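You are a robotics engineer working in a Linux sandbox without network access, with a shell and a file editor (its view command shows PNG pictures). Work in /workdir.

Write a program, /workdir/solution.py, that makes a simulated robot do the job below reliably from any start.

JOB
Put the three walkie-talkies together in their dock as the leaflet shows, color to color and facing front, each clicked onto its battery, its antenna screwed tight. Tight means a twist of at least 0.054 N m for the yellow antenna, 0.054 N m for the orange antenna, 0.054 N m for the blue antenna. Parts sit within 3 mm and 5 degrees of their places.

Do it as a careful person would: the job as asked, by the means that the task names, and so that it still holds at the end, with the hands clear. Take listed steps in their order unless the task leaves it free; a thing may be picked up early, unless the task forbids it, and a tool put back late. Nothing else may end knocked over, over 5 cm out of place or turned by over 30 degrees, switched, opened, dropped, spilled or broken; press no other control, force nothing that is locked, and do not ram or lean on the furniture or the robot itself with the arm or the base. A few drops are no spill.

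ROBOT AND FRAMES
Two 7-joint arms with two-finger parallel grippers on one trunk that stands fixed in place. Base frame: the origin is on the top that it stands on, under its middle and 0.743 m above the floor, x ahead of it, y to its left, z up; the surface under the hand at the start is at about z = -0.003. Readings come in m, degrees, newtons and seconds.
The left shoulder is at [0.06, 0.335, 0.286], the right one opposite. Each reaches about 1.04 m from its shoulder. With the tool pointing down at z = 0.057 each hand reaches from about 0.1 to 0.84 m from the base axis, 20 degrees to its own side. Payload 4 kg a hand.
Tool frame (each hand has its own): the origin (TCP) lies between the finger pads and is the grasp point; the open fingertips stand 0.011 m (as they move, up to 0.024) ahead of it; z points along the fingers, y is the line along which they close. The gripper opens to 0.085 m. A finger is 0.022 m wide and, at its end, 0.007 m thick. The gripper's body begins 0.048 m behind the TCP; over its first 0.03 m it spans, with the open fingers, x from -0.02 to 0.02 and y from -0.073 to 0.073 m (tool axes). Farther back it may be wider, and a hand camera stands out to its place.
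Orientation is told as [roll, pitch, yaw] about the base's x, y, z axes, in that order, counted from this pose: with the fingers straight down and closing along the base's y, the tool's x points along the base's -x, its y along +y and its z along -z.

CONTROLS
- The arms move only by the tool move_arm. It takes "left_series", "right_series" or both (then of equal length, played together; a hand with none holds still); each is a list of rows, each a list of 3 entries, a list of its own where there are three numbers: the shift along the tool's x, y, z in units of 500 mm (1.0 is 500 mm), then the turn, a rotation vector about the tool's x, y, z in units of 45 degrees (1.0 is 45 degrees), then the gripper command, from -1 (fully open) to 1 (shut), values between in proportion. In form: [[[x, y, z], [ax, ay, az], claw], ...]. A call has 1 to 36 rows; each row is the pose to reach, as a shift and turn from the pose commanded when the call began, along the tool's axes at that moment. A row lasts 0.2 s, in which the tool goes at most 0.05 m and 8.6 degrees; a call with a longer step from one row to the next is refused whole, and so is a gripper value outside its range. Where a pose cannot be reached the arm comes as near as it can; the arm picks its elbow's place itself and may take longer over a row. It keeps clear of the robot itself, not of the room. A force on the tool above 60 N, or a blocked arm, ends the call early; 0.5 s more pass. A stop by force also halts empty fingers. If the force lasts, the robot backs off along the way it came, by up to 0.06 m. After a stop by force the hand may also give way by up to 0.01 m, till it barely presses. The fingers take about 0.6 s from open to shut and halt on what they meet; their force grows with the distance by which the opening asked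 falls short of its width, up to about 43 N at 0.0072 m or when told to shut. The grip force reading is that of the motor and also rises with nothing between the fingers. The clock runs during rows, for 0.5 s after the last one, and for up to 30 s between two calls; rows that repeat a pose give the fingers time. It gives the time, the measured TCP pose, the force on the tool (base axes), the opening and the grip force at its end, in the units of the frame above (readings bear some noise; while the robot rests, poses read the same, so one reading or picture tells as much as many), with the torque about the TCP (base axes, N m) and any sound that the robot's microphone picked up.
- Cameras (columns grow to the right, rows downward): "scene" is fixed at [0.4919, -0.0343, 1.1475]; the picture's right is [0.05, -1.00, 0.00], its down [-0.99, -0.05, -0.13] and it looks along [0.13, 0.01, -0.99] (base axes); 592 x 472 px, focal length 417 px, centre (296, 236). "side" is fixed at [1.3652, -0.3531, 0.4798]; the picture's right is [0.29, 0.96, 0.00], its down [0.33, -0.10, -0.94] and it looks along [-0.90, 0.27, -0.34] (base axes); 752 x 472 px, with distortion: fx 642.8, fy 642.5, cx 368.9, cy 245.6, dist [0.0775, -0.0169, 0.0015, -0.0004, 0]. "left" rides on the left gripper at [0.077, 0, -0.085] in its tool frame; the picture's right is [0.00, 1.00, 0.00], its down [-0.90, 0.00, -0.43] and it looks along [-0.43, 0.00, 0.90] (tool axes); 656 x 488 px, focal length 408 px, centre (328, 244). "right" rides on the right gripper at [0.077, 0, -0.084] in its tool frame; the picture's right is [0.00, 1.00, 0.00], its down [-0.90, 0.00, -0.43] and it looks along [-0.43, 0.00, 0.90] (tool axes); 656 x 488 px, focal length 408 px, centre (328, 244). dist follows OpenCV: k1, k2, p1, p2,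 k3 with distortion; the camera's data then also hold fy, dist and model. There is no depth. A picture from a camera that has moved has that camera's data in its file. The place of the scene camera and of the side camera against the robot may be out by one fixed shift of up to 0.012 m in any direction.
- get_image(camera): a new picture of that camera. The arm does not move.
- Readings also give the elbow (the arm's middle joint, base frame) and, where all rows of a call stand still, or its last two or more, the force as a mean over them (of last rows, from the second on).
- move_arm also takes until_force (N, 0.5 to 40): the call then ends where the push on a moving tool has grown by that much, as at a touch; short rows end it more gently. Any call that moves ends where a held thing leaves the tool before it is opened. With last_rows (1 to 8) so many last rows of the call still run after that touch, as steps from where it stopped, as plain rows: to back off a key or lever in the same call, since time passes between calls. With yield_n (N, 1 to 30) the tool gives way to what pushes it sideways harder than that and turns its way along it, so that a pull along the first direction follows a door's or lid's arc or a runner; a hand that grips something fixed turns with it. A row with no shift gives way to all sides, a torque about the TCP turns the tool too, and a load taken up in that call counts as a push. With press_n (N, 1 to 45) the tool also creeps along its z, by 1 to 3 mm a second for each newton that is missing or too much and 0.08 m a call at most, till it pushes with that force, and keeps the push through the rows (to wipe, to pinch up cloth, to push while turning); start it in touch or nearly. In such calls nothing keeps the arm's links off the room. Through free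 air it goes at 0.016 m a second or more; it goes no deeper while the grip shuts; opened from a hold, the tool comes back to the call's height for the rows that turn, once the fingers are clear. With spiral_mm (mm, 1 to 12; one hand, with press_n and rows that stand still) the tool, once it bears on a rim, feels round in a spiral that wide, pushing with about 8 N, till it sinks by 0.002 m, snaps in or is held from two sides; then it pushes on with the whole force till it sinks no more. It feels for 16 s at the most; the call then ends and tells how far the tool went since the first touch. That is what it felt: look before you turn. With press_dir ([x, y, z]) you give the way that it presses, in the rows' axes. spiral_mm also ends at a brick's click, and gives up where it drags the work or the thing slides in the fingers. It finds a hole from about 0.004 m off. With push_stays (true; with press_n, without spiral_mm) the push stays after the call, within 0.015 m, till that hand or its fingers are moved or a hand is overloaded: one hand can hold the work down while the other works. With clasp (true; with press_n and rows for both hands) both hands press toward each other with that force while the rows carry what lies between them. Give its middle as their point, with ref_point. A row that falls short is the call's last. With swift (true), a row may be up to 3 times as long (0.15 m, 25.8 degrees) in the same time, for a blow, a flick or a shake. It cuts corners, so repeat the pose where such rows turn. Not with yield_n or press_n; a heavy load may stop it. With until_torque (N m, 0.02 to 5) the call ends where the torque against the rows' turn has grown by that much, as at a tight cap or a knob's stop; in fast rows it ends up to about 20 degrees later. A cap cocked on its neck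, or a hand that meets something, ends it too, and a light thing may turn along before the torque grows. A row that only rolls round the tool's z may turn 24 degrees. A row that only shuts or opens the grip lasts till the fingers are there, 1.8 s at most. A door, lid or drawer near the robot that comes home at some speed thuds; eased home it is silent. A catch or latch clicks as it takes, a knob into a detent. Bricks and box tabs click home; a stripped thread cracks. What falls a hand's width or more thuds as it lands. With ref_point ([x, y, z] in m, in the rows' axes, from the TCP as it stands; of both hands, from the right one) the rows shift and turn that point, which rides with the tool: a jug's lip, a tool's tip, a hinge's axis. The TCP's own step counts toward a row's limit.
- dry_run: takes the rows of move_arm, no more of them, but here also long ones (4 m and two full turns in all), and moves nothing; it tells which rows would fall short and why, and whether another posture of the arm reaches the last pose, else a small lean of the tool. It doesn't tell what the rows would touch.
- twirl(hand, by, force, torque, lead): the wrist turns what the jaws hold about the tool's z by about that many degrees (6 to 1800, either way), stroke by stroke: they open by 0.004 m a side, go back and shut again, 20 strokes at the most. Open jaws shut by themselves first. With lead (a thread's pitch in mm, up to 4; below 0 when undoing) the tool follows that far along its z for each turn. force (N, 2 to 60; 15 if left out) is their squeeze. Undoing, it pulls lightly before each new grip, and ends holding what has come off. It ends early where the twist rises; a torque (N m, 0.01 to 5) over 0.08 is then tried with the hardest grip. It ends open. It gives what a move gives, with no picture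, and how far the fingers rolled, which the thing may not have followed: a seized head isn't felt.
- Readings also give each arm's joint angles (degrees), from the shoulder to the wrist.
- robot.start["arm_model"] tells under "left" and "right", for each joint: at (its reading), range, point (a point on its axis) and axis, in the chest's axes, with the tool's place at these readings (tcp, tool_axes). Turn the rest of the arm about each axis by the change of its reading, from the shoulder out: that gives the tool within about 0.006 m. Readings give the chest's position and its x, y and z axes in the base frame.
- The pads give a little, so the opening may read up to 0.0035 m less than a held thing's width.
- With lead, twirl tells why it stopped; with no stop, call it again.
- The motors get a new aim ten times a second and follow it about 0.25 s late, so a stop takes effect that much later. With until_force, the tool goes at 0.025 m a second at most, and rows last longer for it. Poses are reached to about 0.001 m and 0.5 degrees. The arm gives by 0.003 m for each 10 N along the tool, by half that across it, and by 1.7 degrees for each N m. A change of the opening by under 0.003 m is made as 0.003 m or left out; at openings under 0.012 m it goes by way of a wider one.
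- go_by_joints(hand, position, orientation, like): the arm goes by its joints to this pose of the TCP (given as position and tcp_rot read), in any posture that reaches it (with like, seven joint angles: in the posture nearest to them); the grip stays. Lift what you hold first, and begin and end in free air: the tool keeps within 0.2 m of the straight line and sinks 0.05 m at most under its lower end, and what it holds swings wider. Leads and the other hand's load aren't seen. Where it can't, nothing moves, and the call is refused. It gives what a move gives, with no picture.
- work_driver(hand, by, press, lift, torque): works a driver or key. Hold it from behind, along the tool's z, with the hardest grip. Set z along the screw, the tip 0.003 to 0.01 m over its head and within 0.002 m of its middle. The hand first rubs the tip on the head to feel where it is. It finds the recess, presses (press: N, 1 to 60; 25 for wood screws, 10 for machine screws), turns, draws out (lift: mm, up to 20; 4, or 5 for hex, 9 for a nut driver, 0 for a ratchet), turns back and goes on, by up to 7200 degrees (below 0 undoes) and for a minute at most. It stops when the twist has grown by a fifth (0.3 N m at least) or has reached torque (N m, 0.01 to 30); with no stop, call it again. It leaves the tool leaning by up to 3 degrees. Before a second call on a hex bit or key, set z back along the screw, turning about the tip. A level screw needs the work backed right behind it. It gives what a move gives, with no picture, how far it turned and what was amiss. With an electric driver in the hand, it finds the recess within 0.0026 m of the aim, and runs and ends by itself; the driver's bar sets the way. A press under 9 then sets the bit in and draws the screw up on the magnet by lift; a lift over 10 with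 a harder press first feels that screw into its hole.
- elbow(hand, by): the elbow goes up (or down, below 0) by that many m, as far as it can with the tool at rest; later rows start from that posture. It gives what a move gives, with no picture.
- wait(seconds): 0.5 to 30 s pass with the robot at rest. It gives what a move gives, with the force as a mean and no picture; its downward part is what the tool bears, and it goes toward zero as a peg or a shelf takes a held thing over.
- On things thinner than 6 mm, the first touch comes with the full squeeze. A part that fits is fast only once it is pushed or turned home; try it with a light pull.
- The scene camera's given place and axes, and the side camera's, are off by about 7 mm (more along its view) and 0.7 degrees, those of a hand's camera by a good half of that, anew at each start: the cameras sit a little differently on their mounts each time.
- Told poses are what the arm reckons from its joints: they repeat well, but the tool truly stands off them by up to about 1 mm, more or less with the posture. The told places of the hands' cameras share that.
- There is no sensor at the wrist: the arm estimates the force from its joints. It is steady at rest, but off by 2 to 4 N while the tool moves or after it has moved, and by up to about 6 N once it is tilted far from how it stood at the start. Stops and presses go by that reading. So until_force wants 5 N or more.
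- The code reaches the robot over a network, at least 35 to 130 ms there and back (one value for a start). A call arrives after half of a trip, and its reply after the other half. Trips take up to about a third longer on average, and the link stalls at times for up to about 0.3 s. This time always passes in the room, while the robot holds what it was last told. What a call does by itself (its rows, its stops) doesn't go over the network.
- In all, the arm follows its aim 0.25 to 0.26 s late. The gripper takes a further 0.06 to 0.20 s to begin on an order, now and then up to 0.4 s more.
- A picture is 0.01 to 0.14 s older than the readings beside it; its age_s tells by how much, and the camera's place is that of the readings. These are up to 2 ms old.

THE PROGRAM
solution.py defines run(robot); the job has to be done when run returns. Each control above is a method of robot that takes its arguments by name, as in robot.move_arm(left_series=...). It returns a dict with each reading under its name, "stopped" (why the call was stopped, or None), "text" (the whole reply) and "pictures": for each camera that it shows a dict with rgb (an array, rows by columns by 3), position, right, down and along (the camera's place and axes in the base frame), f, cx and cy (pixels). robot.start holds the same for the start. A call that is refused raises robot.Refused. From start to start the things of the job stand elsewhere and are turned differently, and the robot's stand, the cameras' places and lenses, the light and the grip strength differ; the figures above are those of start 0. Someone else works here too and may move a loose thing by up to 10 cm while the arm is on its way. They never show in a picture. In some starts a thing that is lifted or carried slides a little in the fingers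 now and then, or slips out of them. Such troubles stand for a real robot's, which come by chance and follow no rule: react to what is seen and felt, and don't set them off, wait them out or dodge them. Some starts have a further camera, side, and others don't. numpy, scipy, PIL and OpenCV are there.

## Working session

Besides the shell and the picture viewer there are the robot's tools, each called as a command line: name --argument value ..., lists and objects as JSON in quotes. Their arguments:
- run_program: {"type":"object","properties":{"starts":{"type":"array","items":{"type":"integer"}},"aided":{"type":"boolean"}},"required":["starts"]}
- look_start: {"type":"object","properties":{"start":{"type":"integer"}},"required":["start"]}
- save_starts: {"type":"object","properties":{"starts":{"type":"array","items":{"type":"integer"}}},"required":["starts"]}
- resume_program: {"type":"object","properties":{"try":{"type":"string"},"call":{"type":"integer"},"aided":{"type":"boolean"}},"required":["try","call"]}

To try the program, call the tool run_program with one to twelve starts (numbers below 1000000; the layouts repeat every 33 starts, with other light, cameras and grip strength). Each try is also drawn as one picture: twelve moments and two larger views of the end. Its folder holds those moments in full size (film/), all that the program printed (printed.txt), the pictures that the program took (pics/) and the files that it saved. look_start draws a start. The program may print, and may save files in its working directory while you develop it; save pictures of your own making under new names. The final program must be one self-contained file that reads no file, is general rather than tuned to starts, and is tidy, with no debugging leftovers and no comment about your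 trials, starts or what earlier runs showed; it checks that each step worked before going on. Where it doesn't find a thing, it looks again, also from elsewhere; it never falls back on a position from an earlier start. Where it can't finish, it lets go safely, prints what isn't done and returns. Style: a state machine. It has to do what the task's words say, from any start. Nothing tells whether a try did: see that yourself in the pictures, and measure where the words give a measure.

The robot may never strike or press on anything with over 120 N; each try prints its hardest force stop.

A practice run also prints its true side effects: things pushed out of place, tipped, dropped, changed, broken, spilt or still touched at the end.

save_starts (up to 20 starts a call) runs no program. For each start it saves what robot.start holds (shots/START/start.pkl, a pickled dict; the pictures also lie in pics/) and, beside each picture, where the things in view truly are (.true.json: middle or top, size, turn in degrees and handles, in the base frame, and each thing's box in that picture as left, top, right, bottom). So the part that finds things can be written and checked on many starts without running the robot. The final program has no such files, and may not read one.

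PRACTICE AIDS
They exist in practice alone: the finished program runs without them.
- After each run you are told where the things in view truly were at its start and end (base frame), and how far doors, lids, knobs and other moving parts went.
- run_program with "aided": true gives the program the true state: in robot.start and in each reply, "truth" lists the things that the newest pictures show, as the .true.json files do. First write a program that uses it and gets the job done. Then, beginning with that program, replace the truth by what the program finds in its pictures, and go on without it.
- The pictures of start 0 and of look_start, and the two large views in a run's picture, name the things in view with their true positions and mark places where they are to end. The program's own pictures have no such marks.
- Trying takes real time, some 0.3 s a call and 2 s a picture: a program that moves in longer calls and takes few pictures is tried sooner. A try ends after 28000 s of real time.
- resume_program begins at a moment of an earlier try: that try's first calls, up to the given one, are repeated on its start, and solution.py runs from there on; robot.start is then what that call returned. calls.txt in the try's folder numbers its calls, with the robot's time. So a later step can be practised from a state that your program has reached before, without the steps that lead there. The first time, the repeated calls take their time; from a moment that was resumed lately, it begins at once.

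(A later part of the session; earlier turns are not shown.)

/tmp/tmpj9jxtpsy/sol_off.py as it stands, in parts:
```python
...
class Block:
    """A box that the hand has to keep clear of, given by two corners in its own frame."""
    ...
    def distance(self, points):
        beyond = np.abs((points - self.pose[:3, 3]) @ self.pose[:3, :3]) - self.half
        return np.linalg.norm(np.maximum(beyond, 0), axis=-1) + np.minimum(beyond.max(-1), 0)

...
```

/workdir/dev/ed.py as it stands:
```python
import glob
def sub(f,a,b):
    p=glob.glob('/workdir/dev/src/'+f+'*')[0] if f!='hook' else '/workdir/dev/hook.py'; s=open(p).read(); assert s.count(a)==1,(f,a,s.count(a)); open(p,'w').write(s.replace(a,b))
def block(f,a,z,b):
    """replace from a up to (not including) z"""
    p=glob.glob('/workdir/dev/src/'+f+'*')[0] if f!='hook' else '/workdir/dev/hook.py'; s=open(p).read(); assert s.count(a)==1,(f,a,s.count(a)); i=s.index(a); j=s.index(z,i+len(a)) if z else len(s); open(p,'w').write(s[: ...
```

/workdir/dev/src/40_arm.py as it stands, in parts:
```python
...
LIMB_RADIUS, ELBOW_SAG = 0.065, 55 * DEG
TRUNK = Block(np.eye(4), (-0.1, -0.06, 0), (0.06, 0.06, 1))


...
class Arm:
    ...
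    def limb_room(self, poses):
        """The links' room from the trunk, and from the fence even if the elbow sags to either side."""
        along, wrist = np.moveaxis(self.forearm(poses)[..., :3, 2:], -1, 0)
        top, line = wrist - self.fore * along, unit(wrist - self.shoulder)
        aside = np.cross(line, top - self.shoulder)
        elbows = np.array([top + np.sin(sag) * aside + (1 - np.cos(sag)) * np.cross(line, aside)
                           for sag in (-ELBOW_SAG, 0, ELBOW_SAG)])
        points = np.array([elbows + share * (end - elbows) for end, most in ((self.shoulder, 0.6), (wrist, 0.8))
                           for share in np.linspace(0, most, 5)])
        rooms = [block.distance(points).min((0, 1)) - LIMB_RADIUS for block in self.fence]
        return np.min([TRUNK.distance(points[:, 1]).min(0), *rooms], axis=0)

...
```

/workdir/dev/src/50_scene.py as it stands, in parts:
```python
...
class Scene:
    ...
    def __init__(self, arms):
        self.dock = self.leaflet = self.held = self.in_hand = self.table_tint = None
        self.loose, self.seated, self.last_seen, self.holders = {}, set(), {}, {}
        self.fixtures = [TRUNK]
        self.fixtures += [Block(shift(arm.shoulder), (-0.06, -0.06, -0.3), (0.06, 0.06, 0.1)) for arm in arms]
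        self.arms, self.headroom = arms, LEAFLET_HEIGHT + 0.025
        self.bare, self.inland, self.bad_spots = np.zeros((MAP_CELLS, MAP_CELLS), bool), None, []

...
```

run_program --starts '[39,72,105,138,65,98,131,164]' --aided true

```text
start 39: the program ran to its end; ended at 610 s after 285 calls; force stops 0; side effects: none; picture: runs/024_start39/film.png
truly, at the start (base frame, m): yellow battery middle [0.372, 0.258, 0.028], turned -154.0 degrees; orange battery middle [0.357, 0.188, 0.028], turned 173.0 degrees; blue battery middle [0.365, 0.372, 0.028], turned -56.0 degrees; yellow walkie-talkie middle [-0.145, 0.13, 0.041], turned -175.0 degrees; yellow antenna middle [0.456, 0.348, 0.032], turned 173.0 degrees; orange walkie-talkie middle [-0.212, 0.21, 0.041], turned -175.0 degrees; orange antenna middle [0.446, 0.263, 0.032], turned 173.0 degrees; blue walkie-talkie middle [-0.148, 0.293, 0.011], turned -129.0 degrees; blue antenna middle [0.436, 0.179, 0.032], turned 173.0 degrees; walkie-talkie leaflet middle [0.326, -0.127, 0.123], turned -179.0 degrees; battery tray middle [0.402, 0.268, -0.001], turned 173.0 degrees
truly, at the end (base frame, m): yellow battery middle [0.163, 0.185, 0.038], turned -177.0 degrees; orange battery middle [0.076, 0.18, 0.038], turned -177.0 degrees; blue battery middle [-0.012, 0.175, 0.038], turned -178.0 degrees; yellow walkie-talkie middle [-0.145, 0.13, 0.041], turned -175.0 degrees; yellow antenna middle [0.456, 0.348, 0.032], turned 173.0 degrees; orange walkie-talkie middle [-0.212, 0.21, 0.041], turned -175.0 degrees; orange antenna middle [0.446, 0.263, 0.032], turned 173.0 degrees; blue walkie-talkie middle [-0.012, 0.175, 0.109], turned -178.0 degrees; blue antenna middle [0.003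, 0.175, 0.183], turned 135.0 degrees
pick: the right hand finds no way to the yellow radio
pick: the right hand finds no way to the yellow radio
pick: the right hand finds no way to the yellow radio
pick: the left hand finds no way to the yellow radio
pick: the left hand finds no way to the yellow radio
pick: the left hand finds no way to the orange radio
pick: the left hand finds no way to the yellow radio
pick: the right hand finds no way to the orange radio
pick: the right hand finds no way to the yellow radio
pick: the right hand finds no way to the orange radio
pick: the right hand finds no way to the yellow radio
pick: the right hand finds no way to the orange radio
pick: the left hand finds no way to the orange radio
pick: the left hand finds no way to the yellow radio
pick: the left hand finds no way to the orange radio
pick: the left hand finds no way to the yellow radio
pick: the left hand finds no way to the orange radio
pick: the left hand finds no way to the orange radio
pick: the right hand finds no way to the orange radio
pick: the right hand finds no way to the orange radio
The blue antenna holds a twist of 0.19 N m.
Not done: yellow radio, orange radio, yellow antenna, orange antenna.
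sim 610 real 880 cpu 83

start 72: the program ran to its end; ended at 560 s after 281 calls; force stops 0; side effects: none; picture: runs/024_start72/film.png
truly, at the start (base frame, m): yellow battery middle [0.372, 0.258, 0.033], turned -154.0 degrees; orange battery middle [0.357, 0.188, 0.033], turned 173.0 degrees; blue battery middle [0.365, 0.372, 0.033], turned -56.0 degrees; yellow walkie-talkie middle [-0.145, 0.13, 0.046], turned -175.0 degrees; yellow antenna middle [0.456, 0.348, 0.037], turned 173.0 degrees; orange walkie-talkie middle [-0.212, 0.21, 0.046], turned -175.0 degrees; orange antenna middle [0.446, 0.263, 0.037], turned 173.0 degrees; blue walkie-talkie middle [-0.148, 0.293, 0.016], turned -129.0 degrees; blue antenna middle [0.436, 0.179, 0.037], turned 173.0 degrees; walkie-talkie leaflet middle [0.326, -0.127, 0.128], turned -179.0 degrees; battery tray middle [0.402, 0.268, 0.004], turned 173.0 degrees; walkie-talkie dock middle [0.076, 0.18, 0.017], turned -177.0 degrees
truly, at the end (base frame, m): yellow battery middle [0.164, 0.186, 0.043], turned -176.0 degrees; orange battery middle [0.076, 0.18, 0.043], turned -176.0 degrees; blue battery middle [-0.012, 0.174, 0.043], turned -178.0 degrees; yellow walkie-talkie middle [-0.145, 0.13, 0.046], turned -175.0 degrees; yellow antenna middle [0.456, 0.347, 0.037], turned 173.0 degrees; orange walkie-talkie middle [-0.212, 0.21, 0.046], turned -175.0 degrees; orange antenna middle [0.446, 0.263, 0.037], turned 173.0 degrees; blue walkie-talkie middle [-0.012, 0.174, 0.114], turned -178.0 degrees; blue antenna middle [0.003, 0.175, 0.187], turned 127.0 degrees
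pick: the right hand finds no way to the yellow radio
pick: the right hand finds no way to the yellow radio
pick: the right hand finds no way to the yellow radio
pick: the right hand finds no way to the orange radio
pick: the right hand finds no way to the yellow radio
pick: the left hand finds no way to the yellow radio
pick: the left hand finds no way to the yellow radio
pick: the left hand finds no way to the orange radio
pick: the left hand finds no way to the yellow radio
pick: the right hand finds no way to the orange radio
pick: the left hand finds no way to the orange radio
pick: the left hand finds no way to the yellow radio
pick: the left hand finds no way to the orange radio
pick: the left hand finds no way to the orange radio
pick: the left hand finds no way to the yellow radio
pick: the right hand finds no way to the orange radio
pick: the right hand finds no way to the yellow radio
pick: the right hand finds no way to the orange radio
pick: the left hand finds no way to the orange radio
pick: the left hand finds no way to the orange radio
set_down: the blue radio can't be set down at the place chosen
The blue antenna holds a twist of 0.14 N m.
Not done: yellow radio, orange radio, yellow antenna, orange antenna.
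sim 560 real 837 cpu 83

start 105: the program ran to its end; ended at 585 s after 283 calls; force stops 0; side effects: none; picture: runs/024_start105/film.png
truly, at the start (base frame, m): yellow battery middle [0.372, 0.258, 0.03], turned -154.0 degrees; orange battery middle [0.357, 0.188, 0.03], turned 173.0 degrees; blue battery middle [0.365, 0.372, 0.03], turned -56.0 degrees; yellow walkie-talkie middle [-0.145, 0.13, 0.043], turned -175.0 degrees; yellow antenna middle [0.456, 0.348, 0.035], turned 173.0 degrees; orange walkie-talkie middle [-0.212, 0.21, 0.043], turned -175.0 degrees; orange antenna middle [0.446, 0.263, 0.035], turned 173.0 degrees; blue walkie-talkie middle [-0.148, 0.293, 0.013], turned -129.0 degrees; blue antenna middle [0.436, 0.179, 0.035], turned 173.0 degrees; walkie-talkie leaflet middle [0.326, -0.127, 0.126], turned -179.0 degrees; battery tray middle [0.402, 0.268, 0.001], turned 173.0 degrees; walkie-talkie dock middle [0.076, 0.18, 0.014], turned -177.0 degrees
truly, at the end (base frame, m): yellow battery middle [0.164, 0.186, 0.04], turned -177.0 degrees; orange battery middle [0.076, 0.18, 0.04], turned -176.0 degrees; blue battery middle [-0.012, 0.174, 0.04], turned -178.0 degrees; yellow walkie-talkie middle [-0.145, 0.13, 0.043], turned -175.0 degrees; yellow antenna middle [0.456, 0.347, 0.035], turned 173.0 degrees; orange walkie-talkie middle [-0.212, 0.21, 0.043], turned -175.0 degrees; orange antenna middle [0.446, 0.263, 0.035], turned 173.0 degrees; blue walkie-talkie middle [-0.012, 0.174, 0.112], turned -178.0 degrees; blue antenna middle [0.003, 0.175, 0.185], turned 135.0 degrees
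pick: the right hand finds no way to the yellow radio
pick: the right hand finds no way to the yellow radio
pick: the right hand finds no way to the yellow radio
pick: the right hand finds no way to the orange radio
pick: the right hand finds no way to the yellow radio
pick: the left hand finds no way to the yellow radio
pick: the left hand finds no way to the yellow radio
pick: the left hand finds no way to the orange radio
pick: the left hand finds no way to the yellow radio
pick: the right hand finds no way to the orange radio
pick: the right hand finds no way to the orange radio
pick: the left hand finds no way to the orange radio
pick: the left hand finds no way to the yellow radio
pick: the left hand finds no way to the orange radio
pick: the left hand finds no way to the orange radio
pick: the left hand finds no way to the yellow radio
pick: the right hand finds no way to the yellow radio
pick: the right hand finds no way to the orange radio
pick: the right hand finds no way to the orange radio
pick: the left hand finds no way to the orange radio
set_down: the blue radio can't be set down at the place chosen
The blue antenna holds a twist of 0.23 N m.
Not done: yellow radio, orange radio, yellow antenna, orange antenna.
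sim 585 real 870 cpu 96

start 138: the program ran to its end; ended at 655 s after 314 calls; force stops 0; side effects: none; picture: runs/024_start138/film.png
truly, at the start (base frame, m): yellow battery middle [0.372, 0.258, 0.034], turned -154.0 degrees; orange battery middle [0.357, 0.188, 0.034], turned 173.0 degrees; blue battery middle [0.365, 0.372, 0.034], turned -56.0 degrees; yellow walkie-talkie middle [-0.145, 0.13, 0.047], turned -175.0 degrees; yellow antenna middle [0.456, 0.348, 0.038], turned 173.0 degrees; orange walkie-talkie middle [-0.212, 0.21, 0.047], turned -175.0 degrees; orange antenna middle [0.446, 0.263, 0.038], turned 173.0 degrees; blue walkie-talkie middle [-0.148, 0.293, 0.017], turned -129.0 degrees; blue antenna middle [0.436, 0.179, 0.038], turned 173.0 degrees; walkie-talkie leaflet middle [0.326, -0.127, 0.129], turned -179.0 degrees; battery tray middle [0.402, 0.268, 0.005], turned 173.0 degrees; walkie-talkie dock middle [0.076, 0.18, 0.018], turned -177.0 degrees
truly, at the end (base frame, m): yellow battery middle [0.163, 0.185, 0.044], turned -177.0 degrees; orange battery middle [0.076, 0.179, 0.044], turned -176.0 degrees; blue battery middle [-0.012, 0.174, 0.044], turned -178.0 degrees; yellow walkie-talkie middle [-0.145, 0.13, 0.047], turned -175.0 degrees; yellow antenna middle [0.456, 0.347, 0.038], turned 173.0 degrees; orange walkie-talkie middle [-0.212, 0.21, 0.047], turned -175.0 degrees; orange antenna middle [0.446, 0.263, 0.038], turned 173.0 degrees; blue walkie-talkie middle [-0.012, 0.174, 0.115], turned -178.0 degrees; blue antenna middle [0.003, 0.175, 0.189], turned 135.0 degrees
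pick: the right hand finds no way to the yellow radio
pick: the right hand finds no way to the yellow radio
pick: the left hand finds no way to the yellow radio
pick: the left hand finds no way to the yellow radio
pick: the left hand finds no way to the orange radio
pick: the left hand finds no way to the yellow radio
pick: the right hand finds no way to the orange radio
pick: the right hand finds no way to the yellow radio
pick: the right hand finds no way to the orange radio
pick: the right hand finds no way to the yellow radio
pick: the left hand finds no way to the orange radio
pick: the left hand finds no way to the yellow radio
pick: the left hand finds no way to the orange radio
pick: the left hand finds no way to the yellow radio
pick: the left hand finds no way to the orange radio
pick: the left hand finds no way to the yellow radio
pick: the right hand finds no way to the orange radio
pick: the right hand finds no way to the orange radio
pick: the left hand finds no way to the orange radio
pick: the left hand finds no way to the orange radio
set_down: the blue radio can't be set down at the place chosen
The blue antenna holds a twist of 0.10 N m.
Not done: yellow radio, orange radio, yellow antenna, orange antenna.
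sim 655 real 907 cpu 85

start 65: the program ran to its end; ended at 800 s after 472 calls; force stops 0; side effects: none; picture: runs/024_start65/film.png
truly, at the start (base frame, m): yellow battery middle [0.275, -0.185, 0.031], turned 15.0 degrees; orange battery middle [0.224, -0.1, 0.031], turned -112.0 degrees; blue battery middle [0.274, -0.253, 0.031], turned 128.0 degrees; yellow walkie-talkie middle [0.84, 0.023, 0.014], turned -84.0 degrees; yellow antenna middle [0.219, -0.287, 0.035], turned 15.0 degrees; orange walkie-talkie middle [0.883, -0.082, 0.014], turned 84.0 degrees; orange antenna middle [0.197, -0.205, 0.035], turned 15.0 degrees; blue walkie-talkie middle [0.835, -0.16, 0.044], turned -1.0 degrees; blue antenna middle [0.175, -0.123, 0.035], turned 15.0 degrees; walkie-talkie dock middle [0.529, -0.11, 0.015], turned 6.0 degrees; walkie-talkie leaflet middle [0.309, 0.141, 0.126], turned 19.0 degrees
truly, at the end (base frame, m): yellow battery middle [0.442, -0.12, 0.041], turned 5.0 degrees; orange battery middle [0.529, -0.11, 0.041], turned 6.0 degrees; blue battery middle [0.616, -0.1, 0.041], turned 5.0 degrees; yellow walkie-talkie middle [0.442, -0.12, 0.112], turned 6.0 degrees; yellow antenna middle [0.427, -0.121, 0.185], turned 120.0 degrees; orange walkie-talkie middle [0.529, -0.11, 0.112], turned 5.0 degrees; orange antenna middle [0.514, -0.111, 0.185], turned 131.0 degrees; blue walkie-talkie middle [0.616, -0.1, 0.112], turned 5.0 degrees; blue antenna middle [0.601, -0.101, 0.185], turned 160.0 degrees
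The yellow antenna holds a twist of 0.17 N m.
The orange antenna holds a twist of 0.13 N m.
The blue antenna holds a twist of 0.19 N m.
All three walkie-talkies are assembled.
sim 800 real 1187 cpu 54

start 98: the program ran to its end; ended at 941 s after 570 calls; force stops 0; side effects: none; picture: runs/024_start98/film.png
truly, at the start (base frame, m): yellow battery middle [0.275, -0.185, 0.03], turned 15.0 degrees; orange battery middle [0.224, -0.1, 0.03], turned -112.0 degrees; blue battery middle [0.274, -0.253, 0.03], turned 128.0 degrees; yellow walkie-talkie middle [0.84, 0.023, 0.013], turned -84.0 degrees; yellow antenna middle [0.219, -0.287, 0.034], turned 15.0 degrees; orange walkie-talkie middle [0.883, -0.082, 0.013], turned 84.0 degrees; orange antenna middle [0.197, -0.205, 0.034], turned 15.0 degrees; blue walkie-talkie middle [0.835, -0.16, 0.043], turned -1.0 degrees; blue antenna middle [0.175, -0.123, 0.034], turned 15.0 degrees; walkie-talkie leaflet middle [0.309, 0.141, 0.126], turned 19.0 degrees; walkie-talkie dock middle [0.529, -0.11, 0.014], turned 6.0 degrees; battery tray middle [0.241, -0.194, 0.001], turned 15.0 degrees
truly, at the end (base frame, m): yellow battery middle [0.441, -0.12, 0.04], turned 5.0 degrees; orange battery middle [0.529, -0.11, 0.04], turned 5.0 degrees; blue battery middle [0.616, -0.1, 0.04], turned 5.0 degrees; yellow walkie-talkie middle [0.441, -0.12, 0.111], turned 5.0 degrees; yellow antenna middle [0.426, -0.121, 0.185], turned 120.0 degrees; orange walkie-talkie middle [0.529, -0.11, 0.111], turned 5.0 degrees; orange antenna middle [0.514, -0.111, 0.185], turned 40.0 degrees; blue walkie-talkie middle [0.616, -0.1, 0.111], turned 5.0 degrees; blue antenna middle [0.601, -0.101,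 0.185], turned 160.0 degrees
The yellow antenna holds a twist of 0.10 N m.
The orange antenna holds a twist of 0.12 N m.
The blue antenna holds a twist of 0.15 N m.
All three walkie-talkies are assembled.
sim 941 real 1324 cpu 57

start 131: the program ran to its end; ended at 952 s after 549 calls; force stops 0; side effects: none; picture: runs/024_start131/film.png
truly, at the start (base frame, m): yellow battery middle [0.275, -0.185, 0.036], turned 15.0 degrees; orange battery middle [0.224, -0.1, 0.036], turned -112.0 degrees; blue battery middle [0.274, -0.253, 0.036], turned 128.0 degrees; yellow walkie-talkie middle [0.84, 0.023, 0.019], turned -84.0 degrees; yellow antenna middle [0.219, -0.287, 0.04], turned 15.0 degrees; orange walkie-talkie middle [0.883, -0.082, 0.019], turned 84.0 degrees; orange antenna middle [0.197, -0.205, 0.04], turned 15.0 degrees; blue walkie-talkie middle [0.835, -0.16, 0.049], turned -1.0 degrees; blue antenna middle [0.175, -0.123, 0.04], turned 15.0 degrees; walkie-talkie leaflet middle [0.309, 0.141, 0.132], turned 19.0 degrees; walkie-talkie dock middle [0.529, -0.11, 0.02], turned 6.0 degrees; battery tray middle [0.241, -0.194, 0.007], turned 15.0 degrees
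truly, at the end (base frame, m): yellow battery middle [0.441, -0.12, 0.046], turned 5.0 degrees; orange battery middle [0.529, -0.11, 0.046], turned 5.0 degrees; blue battery middle [0.616, -0.1, 0.046], turned 7.0 degrees; yellow walkie-talkie middle [0.441, -0.12, 0.117], turned 5.0 degrees; yellow antenna middle [0.427, -0.121, 0.191], turned 120.0 degrees; orange walkie-talkie middle [0.529, -0.11, 0.117], turned 5.0 degrees; orange antenna middle [0.514, -0.111, 0.191], turned 130.0 degrees; blue walkie-talkie middle [0.616, -0.1, 0.117], turned 7.0 degrees; blue antenna middle [0.601, -0.102, 0.191], turned 161.0 degrees
insert: the orange battery slipped out of the grasp
set_down: the orange battery slipped out of the grasp
pick: the orange battery is not where it was
The yellow antenna holds a twist of 0.13 N m.
The orange antenna holds a twist of 0.18 N m.
The blue antenna holds a twist of 0.21 N m.
All three walkie-talkies are assembled.
sim 952 real 1337 cpu 73

start 164: the program ran to its end; ended at 801 s after 462 calls; force stops 0; side effects: none; picture: runs/024_start164/film.png
truly, at the start (base frame, m): yellow battery middle [0.275, -0.185, 0.035], turned 15.0 degrees; orange battery middle [0.224, -0.1, 0.035], turned -112.0 degrees; blue battery middle [0.274, -0.253, 0.035], turned 128.0 degrees; yellow walkie-talkie middle [0.84, 0.023, 0.018], turned -84.0 degrees; yellow antenna middle [0.219, -0.287, 0.039], turned 15.0 degrees; orange walkie-talkie middle [0.883, -0.082, 0.018], turned 84.0 degrees; orange antenna middle [0.197, -0.205, 0.039], turned 15.0 degrees; blue walkie-talkie middle [0.835, -0.16, 0.048], turned -1.0 degrees; blue antenna middle [0.175, -0.123, 0.039], turned 15.0 degrees; walkie-talkie leaflet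 middle [0.309, 0.141, 0.13], turned 19.0 degrees
truly, at the end (base frame, m): yellow battery middle [0.441, -0.12, 0.045], turned 5.0 degrees; orange battery middle [0.529, -0.11, 0.045], turned 5.0 degrees; blue battery middle [0.616, -0.1, 0.045], turned 5.0 degrees; yellow walkie-talkie middle [0.441, -0.12, 0.116], turned 5.0 degrees; yellow antenna middle [0.427, -0.121, 0.19], turned 119.0 degrees; orange walkie-talkie middle [0.529, -0.11, 0.116], turned 5.0 degrees; orange antenna middle [0.514, -0.111, 0.19], turned 60.0 degrees; blue walkie-talkie middle [0.616, -0.1, 0.116], turned 6.0 degrees; blue antenna middle [0.601, -0.101, 0.19], turned 159.0 degrees
The yellow antenna holds a twist of 0.16 N m.
The orange antenna holds a twist of 0.16 N m.
The blue antenna holds a twist of 0.18 N m.
All three walkie-talkies are assembled.
sim 801 real 1171 cpu 54
```

```bash
cd /workdir; grep -n -E "PICK|plan.*radio|NO TRAVEL|PRINT|dry" runs/024_start39/dbg.txt | cut -c1-230 | sed -n 1,60p; grep -n -E "plan.*radio" runs/020_start6/dbg.txt | head -5;  ls runs/024_start39/state* | xargs -n1 basename | tr '\n' ' '
```

```text
48:128  NO TRAVEL left [408.5 221.4 274.1] [471.4 -18.2  10.    0.   68.3  11.9] 0.1s
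49:128  NO TRAVEL left [389.9 201.8 274.1] [463.1 -22.1   8.6   0.   67.9  37.9] 0.0s
50:128  NO TRAVEL left [363.9 194.2 274.1] [447.5 -25.    5.9   0.   67.4  65. ] 0.0s
71:143 == PICK battery orange
102:193 == PICK battery yellow
127:215 == PICK battery blue
150:247 == PICK battery blue
179:293  plan 0.9s yellow radio ('2.14', 'right', (180, -15), False)
180:293  plan 0.9s orange radio ('4.35', 'right', (180, -15), (array([230. ,  65. , -10.7]), 1))
181:293  plan 1.1s blue radio ('8.74', 'left', (90, 60), (array([230. ,  65. , -10.7]), 1))
182:293 == PICK radio yellow
183:293  NO TRAVEL right [-171.5  129.5  143. ] [577.1 124.6  42.2 -13.9  68.6 -53.6] 0.0s
184:293 PRINT pick: the right hand finds no way to the yellow radio
187:293  plan 0.9s yellow radio ('2.63', 'right', (0, 15), False)
188:293  plan 0.9s orange radio ('4.35', 'right', (180, -15), (array([230. ,  65. , -10.7]), 1))
189:293  plan 1.1s blue radio ('8.74', 'left', (90, 60), (array([230. ,  65. , -10.7]), 1))
190:293 == PICK radio yellow
191:293  NO TRAVEL right [-171.5  129.5  143. ] [577.1 124.6  42.2 -13.9  68.6 126.5] 0.0s
192:293 PRINT pick: the right hand finds no way to the yellow radio
195:293  plan 0.9s yellow radio ('4.14', 'right', (180, -15), False)
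196:293  plan 0.9s orange radio ('4.35', 'right', (180, -15), (array([230. ,  65. , -10.7]), 1))
197:293  plan 1.1s blue radio ('8.74', 'left', (90, 60), (array([230. ,  65. , -10.7]), 1))
198:293 == PICK radio yellow
199:293  NO TRAVEL right [-171.5  129.5  143. ] [577.1 124.6  42.2 -13.9  68.6 -53.6] 0.0s
200:293 PRINT pick: the right hand finds no way to the yellow radio
203:293  plan 0.9s yellow radio ('4.51', 'left', (180, -15), (array([230. ,  65. , -10.7]), 1))
204:293  plan 0.9s orange radio ('4.35', 'right', (180, -15), (array([230. ,  65. , -10.7]), 1))
205:293  plan 1.1s blue radio ('8.74', 'left', (90, 60), (array([230. ,  65. , -10.7]), 1))
206:293 == PICK radio yellow
210:318  NO TRAVEL left [-171.5  129.5  143. ] [ 408.6 -145.9   23.     9.    56.1   24. ] 0.1s
211:318 PRINT pick: the left hand finds no way to the yellow radio
214:318  plan 0.8s yellow radio ('4.47', 'left', (180, 0), (array([230. ,  65. , -10.7]), 1))
215:318  plan 0.8s orange radio ('4.68', 'left', (270, -15), (array([230. ,  65. , -10.7]), 1))
216:318  plan 1.1s blue radio ('8.24', 'left', (90, 60), (array([230. ,  65. , -10.7]), 1))
217:318 == PICK radio yellow
218:318  NO TRAVEL left [-146.6  131.3  146.3] [ 337.3 -135.6   12.3    0.    39.9   40.3] 0.0s
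219:318 PRINT pick: the left hand finds no way to the yellow radio
222:318  plan 0.8s yellow radio ('5.05', 'left', (0, 0), (array([230. ,  65. , -10.7]), 1))
223:318  plan 0.8s orange radio ('4.68', 'left', (270, -15), (array([230. ,  65. , -10.7]), 1))
224:318  plan 1.1s blue radio ('8.24', 'left', (90, 60), (array([230. ,  65. , -10.7]), 1))
225:318 == PICK radio orange
226:318  NO TRAVEL left [-211.4  187.8  139.6] [ 382.3 -139.6   20.7  -15.8   50.1  -42.6] 0.0s
227:318 PRINT pick: the left hand finds no way to the orange radio
230:318  plan 0.9s yellow radio ('5.05', 'left', (0, 0), (array([230. ,  65. , -10.7]), 1))
231:318  plan 0.8s orange radio ('4.85', 'right', (180, -15), (array([230. ,  65. , -10.7]), 1))
232:318  plan 1.1s blue radio ('8.24', 'left', (90, 60), (array([230. ,  65. , -10.7]), 1))
233:318 == PICK radio yellow
234:318  NO TRAVEL left [-146.6  131.3  146.3] [ 337.3 -135.6   12.3    0.    39.9 -139.7] 0.0s
235:318 PRINT pick: the left hand finds no way to the yellow radio
238:318  plan 0.8s yellow radio ('5.13', 'right', (0, 15), False)
239:318  plan 0.9s orange radio ('4.85', 'right', (180, -15), (array([230. ,  65. , -10.7]), 1))
240:318  plan 1.1s blue radio ('8.24', 'left', (90, 60), (array([230. ,  65. , -10.7]), 1))
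241:318 == PICK radio orange
243:330  NO TRAVEL right [-238.1  210.   142.7] [677.8 125.4  57.2 -12.9  84.8 -56.8] 0.1s
244:330 PRINT pick: the right hand finds no way to the orange radio
247:330  plan 0.9s yellow radio ('4.63', 'right', (0, 15), False)
248:330  plan 0.9s orange radio ('4.87', 'right', (0, 15), (array([230. ,  65. , -10.7]), 1))
249:330  plan 1.1s blue radio ('8.74', 'left', (90, 60), (array([230. ,  65. , -10.7]), 1))
250:330 == PICK radio yellow
251:330  NO TRAVEL right [-171.5  129.5  143. ] [577.1 124.6  42.2 -13.9  68.6 126.5] 0.1s
187:305  plan 0.5s yellow radio ('0.34', 'right', (180, 0), False)
188:305  plan 0.5s orange radio ('0.32', 'right', (180, 0), False)
189:305  plan 0.6s blue radio ('7.68', 'left', (90, 60), (array([-330. ,  115. ,   -9.2]), 1))
228:344  plan 0.5s orange radio ('0.32', 'right', (180, 0), False)
229:344  plan 0.6s blue radio ('7.66', 'left', (90, 60), (array([-330. ,  125. ,   -9.2]), 1))
state073.pkl state077.pkl state101.pkl state118.pkl state136.pkl state159.pkl state163.pkl state165.pkl state167.pkl state169.pkl state187.pkl state216.pkl state277.pkl 
```

```bash
cd /workdir && cat > /tmp/e.py <<'EOF'
from ed import *
sub('40','''TRUNK = Block(np.eye(4), (-0.1, -0.06, 0), (0.06, 0.06, 1))
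''','')
sub('40','''        """The links' room from the trunk, and from the fence even if the elbow sags to either side."""''',
'''        """The room between the fence and the arm's links, with the elbow up or sagging to either side."""''')
sub('40','''        return np.min([TRUNK.distance(points[:, 1]).min(0), *rooms], axis=0)''','''        return np.min([np.ones(wrist.shape[:-1]), *rooms], axis=0)''')
sub('50','''        self.fixtures = [TRUNK]
''','''        self.fixtures = [Block(np.eye(4), (-0.1, -0.06, 0), (0.06, 0.06, 1))]
''')
EOF
dev/py /tmp/e.py; sed -n 186,266p runs/020_start6/dbg.txt | cut -c1-150 | grep -v -E " move_ . 1 "; grep -n -B14 -A14 "can't be set" runs/024_start72/dbg.txt | cut -c1-200
```

```text
305 == CHOOSE battery blue
305  plan 0.5s yellow radio ('0.34', 'right', (180, 0), False)
305  plan 0.5s orange radio ('0.32', 'right', (180, 0), False)
305  plan 0.6s blue radio ('7.68', 'left', (90, 60), (array([-330. ,  115. ,   -9.2]), 1))
305 == PICK radio yellow
309    . 161 elbow r 0 [-12.4 175.5 144.7] j [ 87  38 -19  86  14  58  74] F [0.2, -1.3, -0.8] Mz 0.05 op 0.0432 0.0  
312    . 163 move_ r 9 [-143.9  129.8  146.8] j [ 93  40 -35  88  25  60  51] F [0.4, 0.2, 0.8] Mz -0.15 op 0.04 0.1  
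312  pic 164 0.3s dock False sh 0.31 g 0.75 err[ 1.9  0.6 -1.2] yaw 1 tilt 0/0
312   exp yellow radio g 0.71 m 353 err[ 0.1 -0.1  0.5] yaw 0 tilt 0/0
317    . 166 move_ r 14 [-144.6  130.    79.1] j [ 93  47 -36  92  32  53  45] F [0.6, -0.9, 0.2] Mz 0.02 op 0.04 0.1  
320    . 168 move_ r 4 [-144.8  130.4  103.3] j [ 92  45 -37  90  31  56  46] F [0.0, 1.0, -2.3] Mz -0.17 op 0.032 38.7  
320 == INSERT radio yellow
324    . 170 move_ r 18 [165.9 187.  205.4] j [ 56  41 -42  77  27  72  85] F [1.2, -1.2, -2.0] Mz 0.02 op 0.032 39.3  
324  pic 171 0.5s dock True sh 0.23 g 0.93 err[-0.3 -1.  -1.2] yaw 1 tilt 0/0
324   held g 0.78 moved [ 0.1  0.   0.6  0.2 -0.1 -0. ] err[-0.4  0.1  1. ] yaw 0 tilt 0/1 prior err[-0.4  0.   0.4] yaw 0 tilt 0/1
326    . 172 move_ r 4 [163.8 185.5 164. ] j [ 56  43 -40  82  29  66  83] F [-0.1, 1.0, -1.5] Mz -0.06 op 0.032 38.6  
326  pic 173 0.6s dock True sh 0.20 g 0.93 err[-0.1 -0.7 -1.2] yaw 1 tilt 0/0
326   held g 0.78 moved [ 0.1  0.2  0.2  0.1 -0.   0. ] err[-0.6  0.6  0.8] yaw -0 tilt 0/0 prior err[-0.5  0.7  0.6] yaw -0 tilt 0/0
329    . 175 move_ r 5 [164.4 185.5 148.6] j [ 56  44 -40  83  30  63  82] F [0.4, -0.4, 0.1] Mz -0.07 op 0.032 38.9 STOP stopped in row 5 (right hand
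329  proud 3.5
331 == CLICK radio yellow
332    . 177 move_ r 4 [164.  184.8 198.6] j [ 56  40 -42  79  27  70  84] F [0.3, 1.0, 0.4] Mz -0.04 op 0.0432 0.1  
333    . 179 move_ r 3 [165.6 185.9 189.3] j [ 56  42 -41  79  28  70  85] F [-0.2, -0.2, 1.4] Mz -0.13 op 0.0133 0.1  
333  pic 180 0.5s dock True sh 0.22 g 0.93 err[ 0.1 -0.9 -1.2] yaw 1 tilt 0/0
333  is_seated radio yellow True sh 0.82 g 0.71 err[-0.2 -0.9 -3.2] yaw -0 tilt 0/0
336    . 181 move_ r 6 [166.1 185.6 172. ] j [ 56  43 -41  80  28  68  84] F [0.1, 1.5, 1.7] Mz -0.15 op 0.0133 0.1 STOP stopped in row 6 (right hand)
342 == CHECK radio yellow
344    . 189 move_ r 6 [166.1 185.4 237.7] j [ 56  39 -42  74  26  77  86] F [-0.3, -1.5, -0.2] Mz -0.09 op 0.0133 0.0  
344  pic 190 0.5s dock True sh 0.26 g 0.93 err[-0.2 -1.3 -1.2] yaw 1 tilt 0/0
344  is_seated radio yellow True sh 1.02 g 0.73 err[-0.4 -1.3 -1.2] yaw -0 tilt 0/0
344 == CHOOSE radio yellow
344  plan 0.5s orange radio ('0.32', 'right', (180, 0), False)
344  plan 0.6s blue radio ('7.66', 'left', (90, 60), (array([-330. ,  125. ,   -9.2]), 1))
344 == PICK radio orange
351    . 192 move_ r 19 [-212.7  208.8  147.7] j [ 99  54 -42  62  34  75  48] F [0.2, 0.2, -0.1] Mz 0.05 op 0.041 0.1  
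351  pic 193 0.1s dock False sh 0.23 g 0.54 err[-0.2 -1.3 -1.2] yaw 1 tilt 0/0
351   exp orange radio g 0.95 m 1044 err[-0.5 -0.8  1.1] yaw 0 tilt 0/0
355    . 195 move_ r 14 [-212.9  208.8   79.4] j [ 99  58 -40  67  37  66  46] F [-0.3, 0.2, 0.5] Mz -0.08 op 0.041 0.2  
358    . 197 move_ r 4 [-213.   209.8  103.9] j [ 99  57 -41  65  36  70  48] F [-0.2, -0.8, -3.0] Mz -0.11 op 0.032 38.5  
358 == INSERT radio orange
361    . 199 move_ r 15 [ 76.5 177.7 204.5] j [ 62  40 -48  81  31  72  71] F [-0.7, -0.6, -1.6] Mz -0.02 op 0.032 39.0  
361  pic 200 0.3s dock True sh 0.39 g 0.92 err[-0.2 -0.3 -1.2] yaw 1 tilt 0/0
361   held g 0.94 moved [-0.  -0.3  0.3 -0.1 -0.1 -0. ] err[-0.5 -0.1  1.4] yaw -0 tilt 0/1 prior err[-0.6 -0.4  1.1] yaw -0 tilt 0/1
363    . 201 move_ r 4 [ 75.9 180.2 163.9] j [ 62  43 -47  84  33  67  70] F [-0.3, -0.1, -1.5] Mz 0.03 op 0.032 38.7  
363  pic 202 0.2s dock True sh 0.37 g 0.92 err[-0.2 -0.3 -1.2] yaw 1 tilt 0/0
363   held g 0.94 moved [ 0.1  0.3  0.1 -0.1 -0.   0.1] err[-0.4 -0.1  1. ] yaw -0 tilt 0/0 prior err[-0.4  0.3  0.8] yaw -0 tilt 0/0
366    . 204 move_ r 5 [ 75.9 179.9 148.8] j [ 63  44 -46  86  34  65  69] F [-1.4, -0.6, 1.4] Mz 0.02 op 0.032 38.8 STOP stopped in row 5 (right hand
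366  proud 4.0
367 == CLICK radio orange
368    . 206 move_ r 4 [ 75.6 180.6 198.8] j [ 62  41 -48  81  31  71  71] F [0.1, -0.1, -1.2] Mz 0.01 op 0.0432 0.0  
370    . 208 move_ r 3 [ 77.6 178.7 188.7] j [ 62  42 -47  82  32  70  71] F [0.6, -0.4, 0.1] Mz -0.07 op 0.0133 0.1  
370  pic 209 0.2s dock True sh 0.40 g 0.92 err[-0.3 -0.6 -1.2] yaw 1 tilt 0/0
370  is_seated radio orange True sh 0.82 g 0.75 err[-0.3 -0.6 -3.2] yaw 1 tilt 0/0
372    . 210 move_ r 6 [ 77.3 179.5 171.9] j [ 62  42 -47  84  32  67  70] F [-0.1, 0.1, 1.4] Mz -0.1 op 0.0133 0.2 STOP stopped in row 6 (right hand)
377 == CHECK radio orange
379    . 217 move_ r 6 [ 77.9 179.8 240.2] j [ 62  38 -49  77  29  77  73] F [0.2, -1.3, -0.8] Mz -0.07 op 0.0133 0.1  
379  pic 218 0.3s dock True sh 0.46 g 0.91 err[-0.3 -0.5 -1.2] yaw 1 tilt 0/0
379  is_seated radio orange True sh 1.02 g 0.85 err[-0.3 -0.5 -1.2] yaw 1 tilt 0/0
379 == CHOOSE radio orange
379  plan 0.7s blue radio ('7.64', 'left', (90, 60), (array([-330. ,  135. ,   -9.2]), 1))
333-314 == CHOOSE radio orange
334-314  plan 1.1s blue radio ('8.12', 'left', (90, 60), (array([-170. ,   10. ,   -4.5]), 1))
335-314 == PICK radio blue
336-323    . 157 move_ l 24 [-191.3  325.7   93.8] j [-131   42   51  119  -15   58   51] F [-0.5, 1.5, -1.4] Mz -0.09 op 0.0629 0.1  
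337-323  pic 158 0.1s dock False sh 0.66 g 0.73 err[ 0.9 -0.  -0.5] yaw 1 tilt 0/0
338-323   exp blue radio g 0.96 m 376 err[-0.6 -0.4  0.4] yaw -1 tilt 90/90
339-324    . 159 move_ l 1 [-189.6  327.    90.5] j [-131   42   51  120  -16   57   52] F [-0.2, -0.2, -1.8] Mz 0.02 op 0.0629 0.1  
340-327    . 160 move_ l 14 [-164.3  305.5   33.5] j [-136   48   45  126  -21   44   56] F [-0.8, -0.2, -1.4] Mz 0.15 op 0.0629 0.0  
341-329    . 161 move_ l 1 [-164.6  305.5   33.5] j [-136   48   45  126  -21   44   56] F [-1.0, -0.3, -0.7] Mz 0.12 op 0.0541 49.8  
342-330    . 162 move_ l 4 [-164.2  305.6   57.9] j [-134   45   48  126  -18   48   55] F [-2.0, 1.8, -2.5] Mz -0.03 op 0.0541 49.8  
343-330 == SET_DOWN radio blue
344-330  NO TRAVEL left [-184.8   18.5   87. ] [ 513.5 -159.1   57.1   42.8   80.8 -156.7] 0.3s
345-330  pic 163 0.2s dock False sh 0.20 g 0.53 err[ 0.9 -0.  -0.5] yaw 1 tilt 0/0
346-330   held g 0.90 moved [-0.1 -0.5  0.   0.1 -0.  -0. ] err[-0.4  0.6  0.3] yaw -1 tilt 90/90 prior err[-0.4  0.5  0.8] yaw -1 tilt 90/90
347:330 PRINT set_down: the blue radio can't be set down at the place chosen
348-330 == RECOVER radio blue
349-332    . 164 move_ l 3 [-164.2  305.4   88.3] j [-132   41   52  125  -15   52   54] F [-0.4, 0.3, -2.1] Mz -0.14 op 0.0541 49.8  
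350-332 == CHOOSE radio blue
351-332  plan 1.1s blue radio ('6.47', 'left', (90, 60), (array([135. ,  60. ,  -4.5]), 1))
352-332 == SET_DOWN radio blue
353-335    . 165 elbow l 0 [-164.2  305.4   87.9] j [-148   34   28  124    2   50   33] F [0.0, -0.7, -2.2] Mz 0.03 op 0.0541 50.0  
354-343    . 167 move_ l 36 [268.7 333.4 122.1] j [-72  40 -53 128   3  50  90] F [-2.4, -0.2, -2.7] Mz 0.2 op 0.0541 49.5  
355-347    . 168 move_ l 19 [152.1  59.9  85.7] j [  0  78 -65 104  18  69 110] F [0.4, -1.8, -2.5] Mz -0.27 op 0.0541 49.6  
356-347  pic 169 0.6s dock False sh 0.23 g 0.71 err[ 0.9 -0.  -0.5] yaw 1 tilt 0/0
357-347   held g 0.68 moved [-0.  -4.9  0.1 -3.6 -0.1 -0.1] err[0.6 0.1 0.2] yaw -0 tilt 4/4 prior err[2.5 0.  0.2] yaw -0 tilt 0/4
358-349    . 170 move_ l 1 [153.3  59.9  87.3] j [  0  75 -65 106  18  66 108] F [1.3, -2.0, -3.5] Mz -0.34 op 0.0541 49.4  
359-351    . 171 move_ l 7 [153.4  58.6  64. ] j [  1  77 -63 106  20  65 109] F [-0.6, -0.1, -1.0] Mz 0.08 op 0.0541 49.0 STOP stopped in row 7 (left hand): the force on the tool changed by as much 
360-351  proud 0.8
361-352    . 172 move_ l 1 [153.7  59.   63.9] j [  1  77 -63 106  20  65 109] F [-1.0, -1.2, -1.8] Mz -0.1 op 0.0653 0.1  
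```

View /workdir/runs/020_start6/film.png

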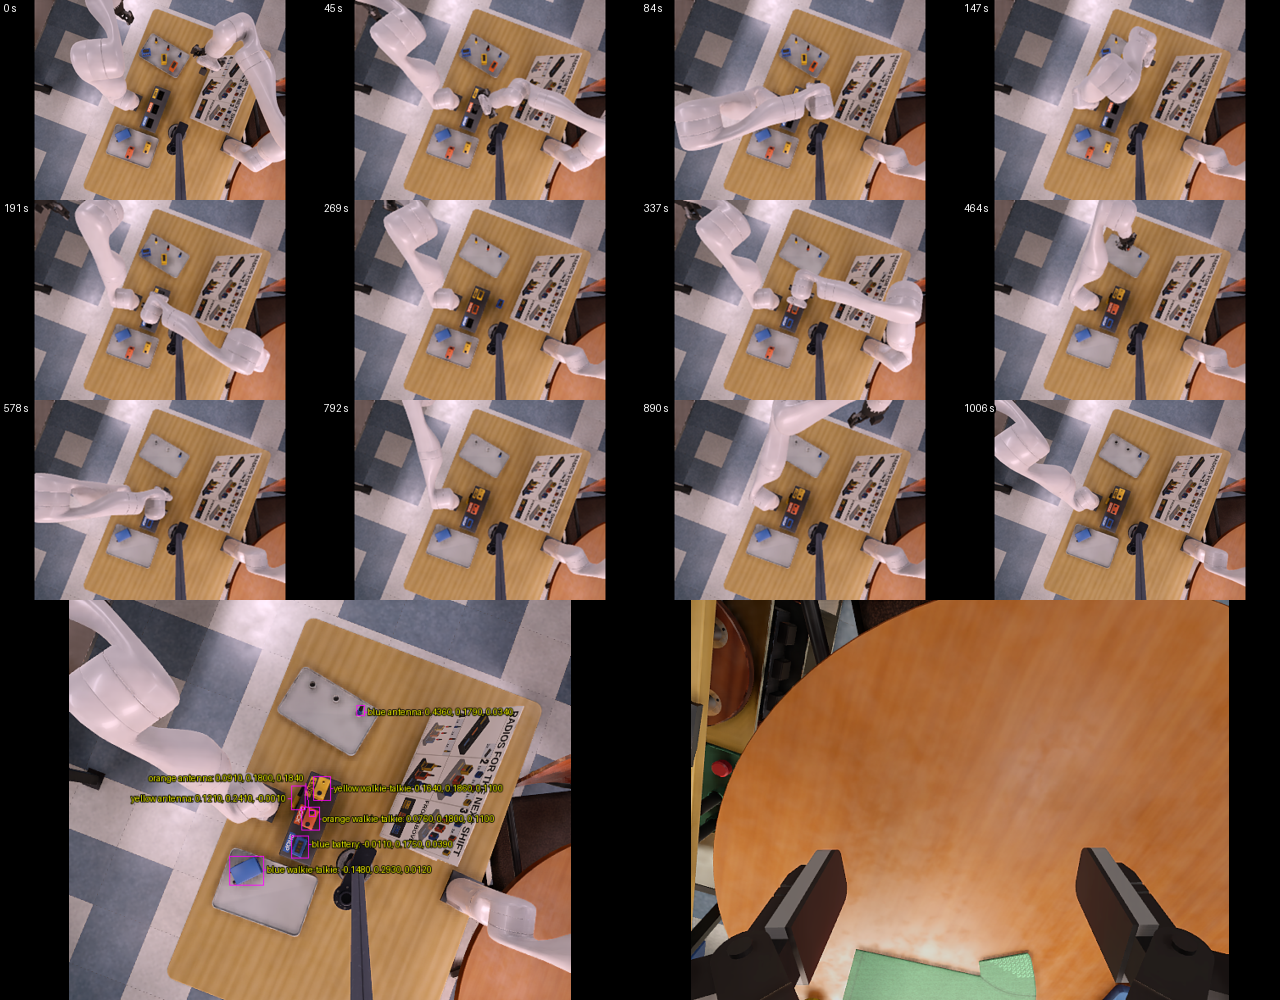

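```bash
cd /workdir && cp -r dev/src dev/src_before_tidy && awk 'length>110 {print FILENAME":"FNR": "$0}' dev/src/*.py; cat dev/build.py dev/ed.py; python3 --version
```

```text
dev/src/40_arm.py:6: BOWS = [(0.08, 0), (-0.08, 0)] + [(0, aside) for aside in (0, 0.05, -0.05, 0.1, -0.1, 0.17, -0.17, 0.26, -0.26)]
dev/src/40_arm.py:78:         return Posture(np.linalg.norm(reach, axis=-1), bearing(reach), angle_about(axis, Z, reach - self.fore * along),
dev/src/40_arm.py:89:         points = np.array([elbows + share * (end - elbows) for end, most in ((self.shoulder, 0.6), (wrist, 0.8))
dev/src/40_arm.py:124:         return np.array([np.hypot(*offset[:2]), wrist + wrap(bearing(offset) - wrist), offset[2], *lean[:2], yaw])
dev/src/40_arm.py:143:             if abs(np.unwrap(np.r_[self.roll_sign * self.joints[6], self.posture(direct).roll])[-1]) < 182 * DEG:
dev/src/40_arm.py:192:         like = np.array([self.heading_sign * heading, stoop, 0, np.pi / 2, swing, bend, self.roll_sign * roll])
dev/src/50_scene.py:49:         fence = [Block(self.leaflet.pose, (-half, LEAFLET_RUN * height, 0), (half, LEAFLET_DEPTH, height + step))
dev/src/50_scene.py:61:         from_ends = np.minimum(*(np.linalg.norm((centres - end)[..., :2], axis=-1) for end in centres[[0, -1]]))
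dev/src/50_scene.py:65:             lowest = np.maximum(lowest, np.where(block.distance_in_plan(centres) < berth, block.top + BERTH, -1))
dev/src/50_scene.py:153:                 refine(fit, [view], self.things(fit.key), [0.02, 0.02, 0 if former else 0.01, 0, 0, 0.1], [reach])
dev/src/70_hands.py:44:                 self.move([pose for before, pose in zip(way, way[1:-1]) if not np.allclose(before, pose)] + [goal])
dev/src/80_job.py:90:         if not any(len(roll_range(scene, arm, scene.dock.middle + Z * 0.15, None)) for arm in self.hands.arms):
dev/src/80_job.py:148:         hops = [plan(scene, self.arms, scene.held or scene.loose[self.key], self.surcharge) for self.key in due]
dev/src/80_job.py:237:             seats = np.array([scene.in_seat(self.key).pose @ turn(Z * yaw * DEG) for yaw in range(0, 360, 10)])
dev/src/80_job.py:285:             if arm.heard & CLICKS or arm.force[2] > CLICK_FORCE or not arm.follow([shift(-Z * 0.002) @ arm.pose]):
dev/src/80_job.py:365:         view = self.observe(self.scene.dock.middle + Z * 0.1, 0.32, lambda poses: -2 * poses[:, :3, 0] @ front)
# build.py [final]: concatenate dev/src (+ dev/hook.py) -> solution.py
import glob,sys
s=''.join(open(f).read() for f in sorted(glob.glob('/workdir/dev/src/*.py')))
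if 'final' not in sys.argv: s+=open('/workdir/dev/hook.py').read()
compile(s,'solution.py','exec'); open('/workdir/solution.py','w').write(s); print(s.count('\n'),'lines')
import glob
def sub(f,a,b):
    p=glob.glob('/workdir/dev/src/'+f+'*')[0] if f!='hook' else '/workdir/dev/hook.py'; s=open(p).read(); assert s.count(a)==1,(f,a,s.count(a)); open(p,'w').write(s.replace(a,b))
def block(f,a,z,b):
    """replace from a up to (not including) z"""
    p=glob.glob('/workdir/dev/src/'+f+'*')[0] if f!='hook' else '/workdir/dev/hook.py'; s=open(p).read(); assert s.count(a)==1,(f,a,s.count(a)); i=s.index(a); j=s.index(z,i+len(a)) if z else len(s); open(p,'w').write(s[:i]+b+s[j:])
Python 3.13.15
```

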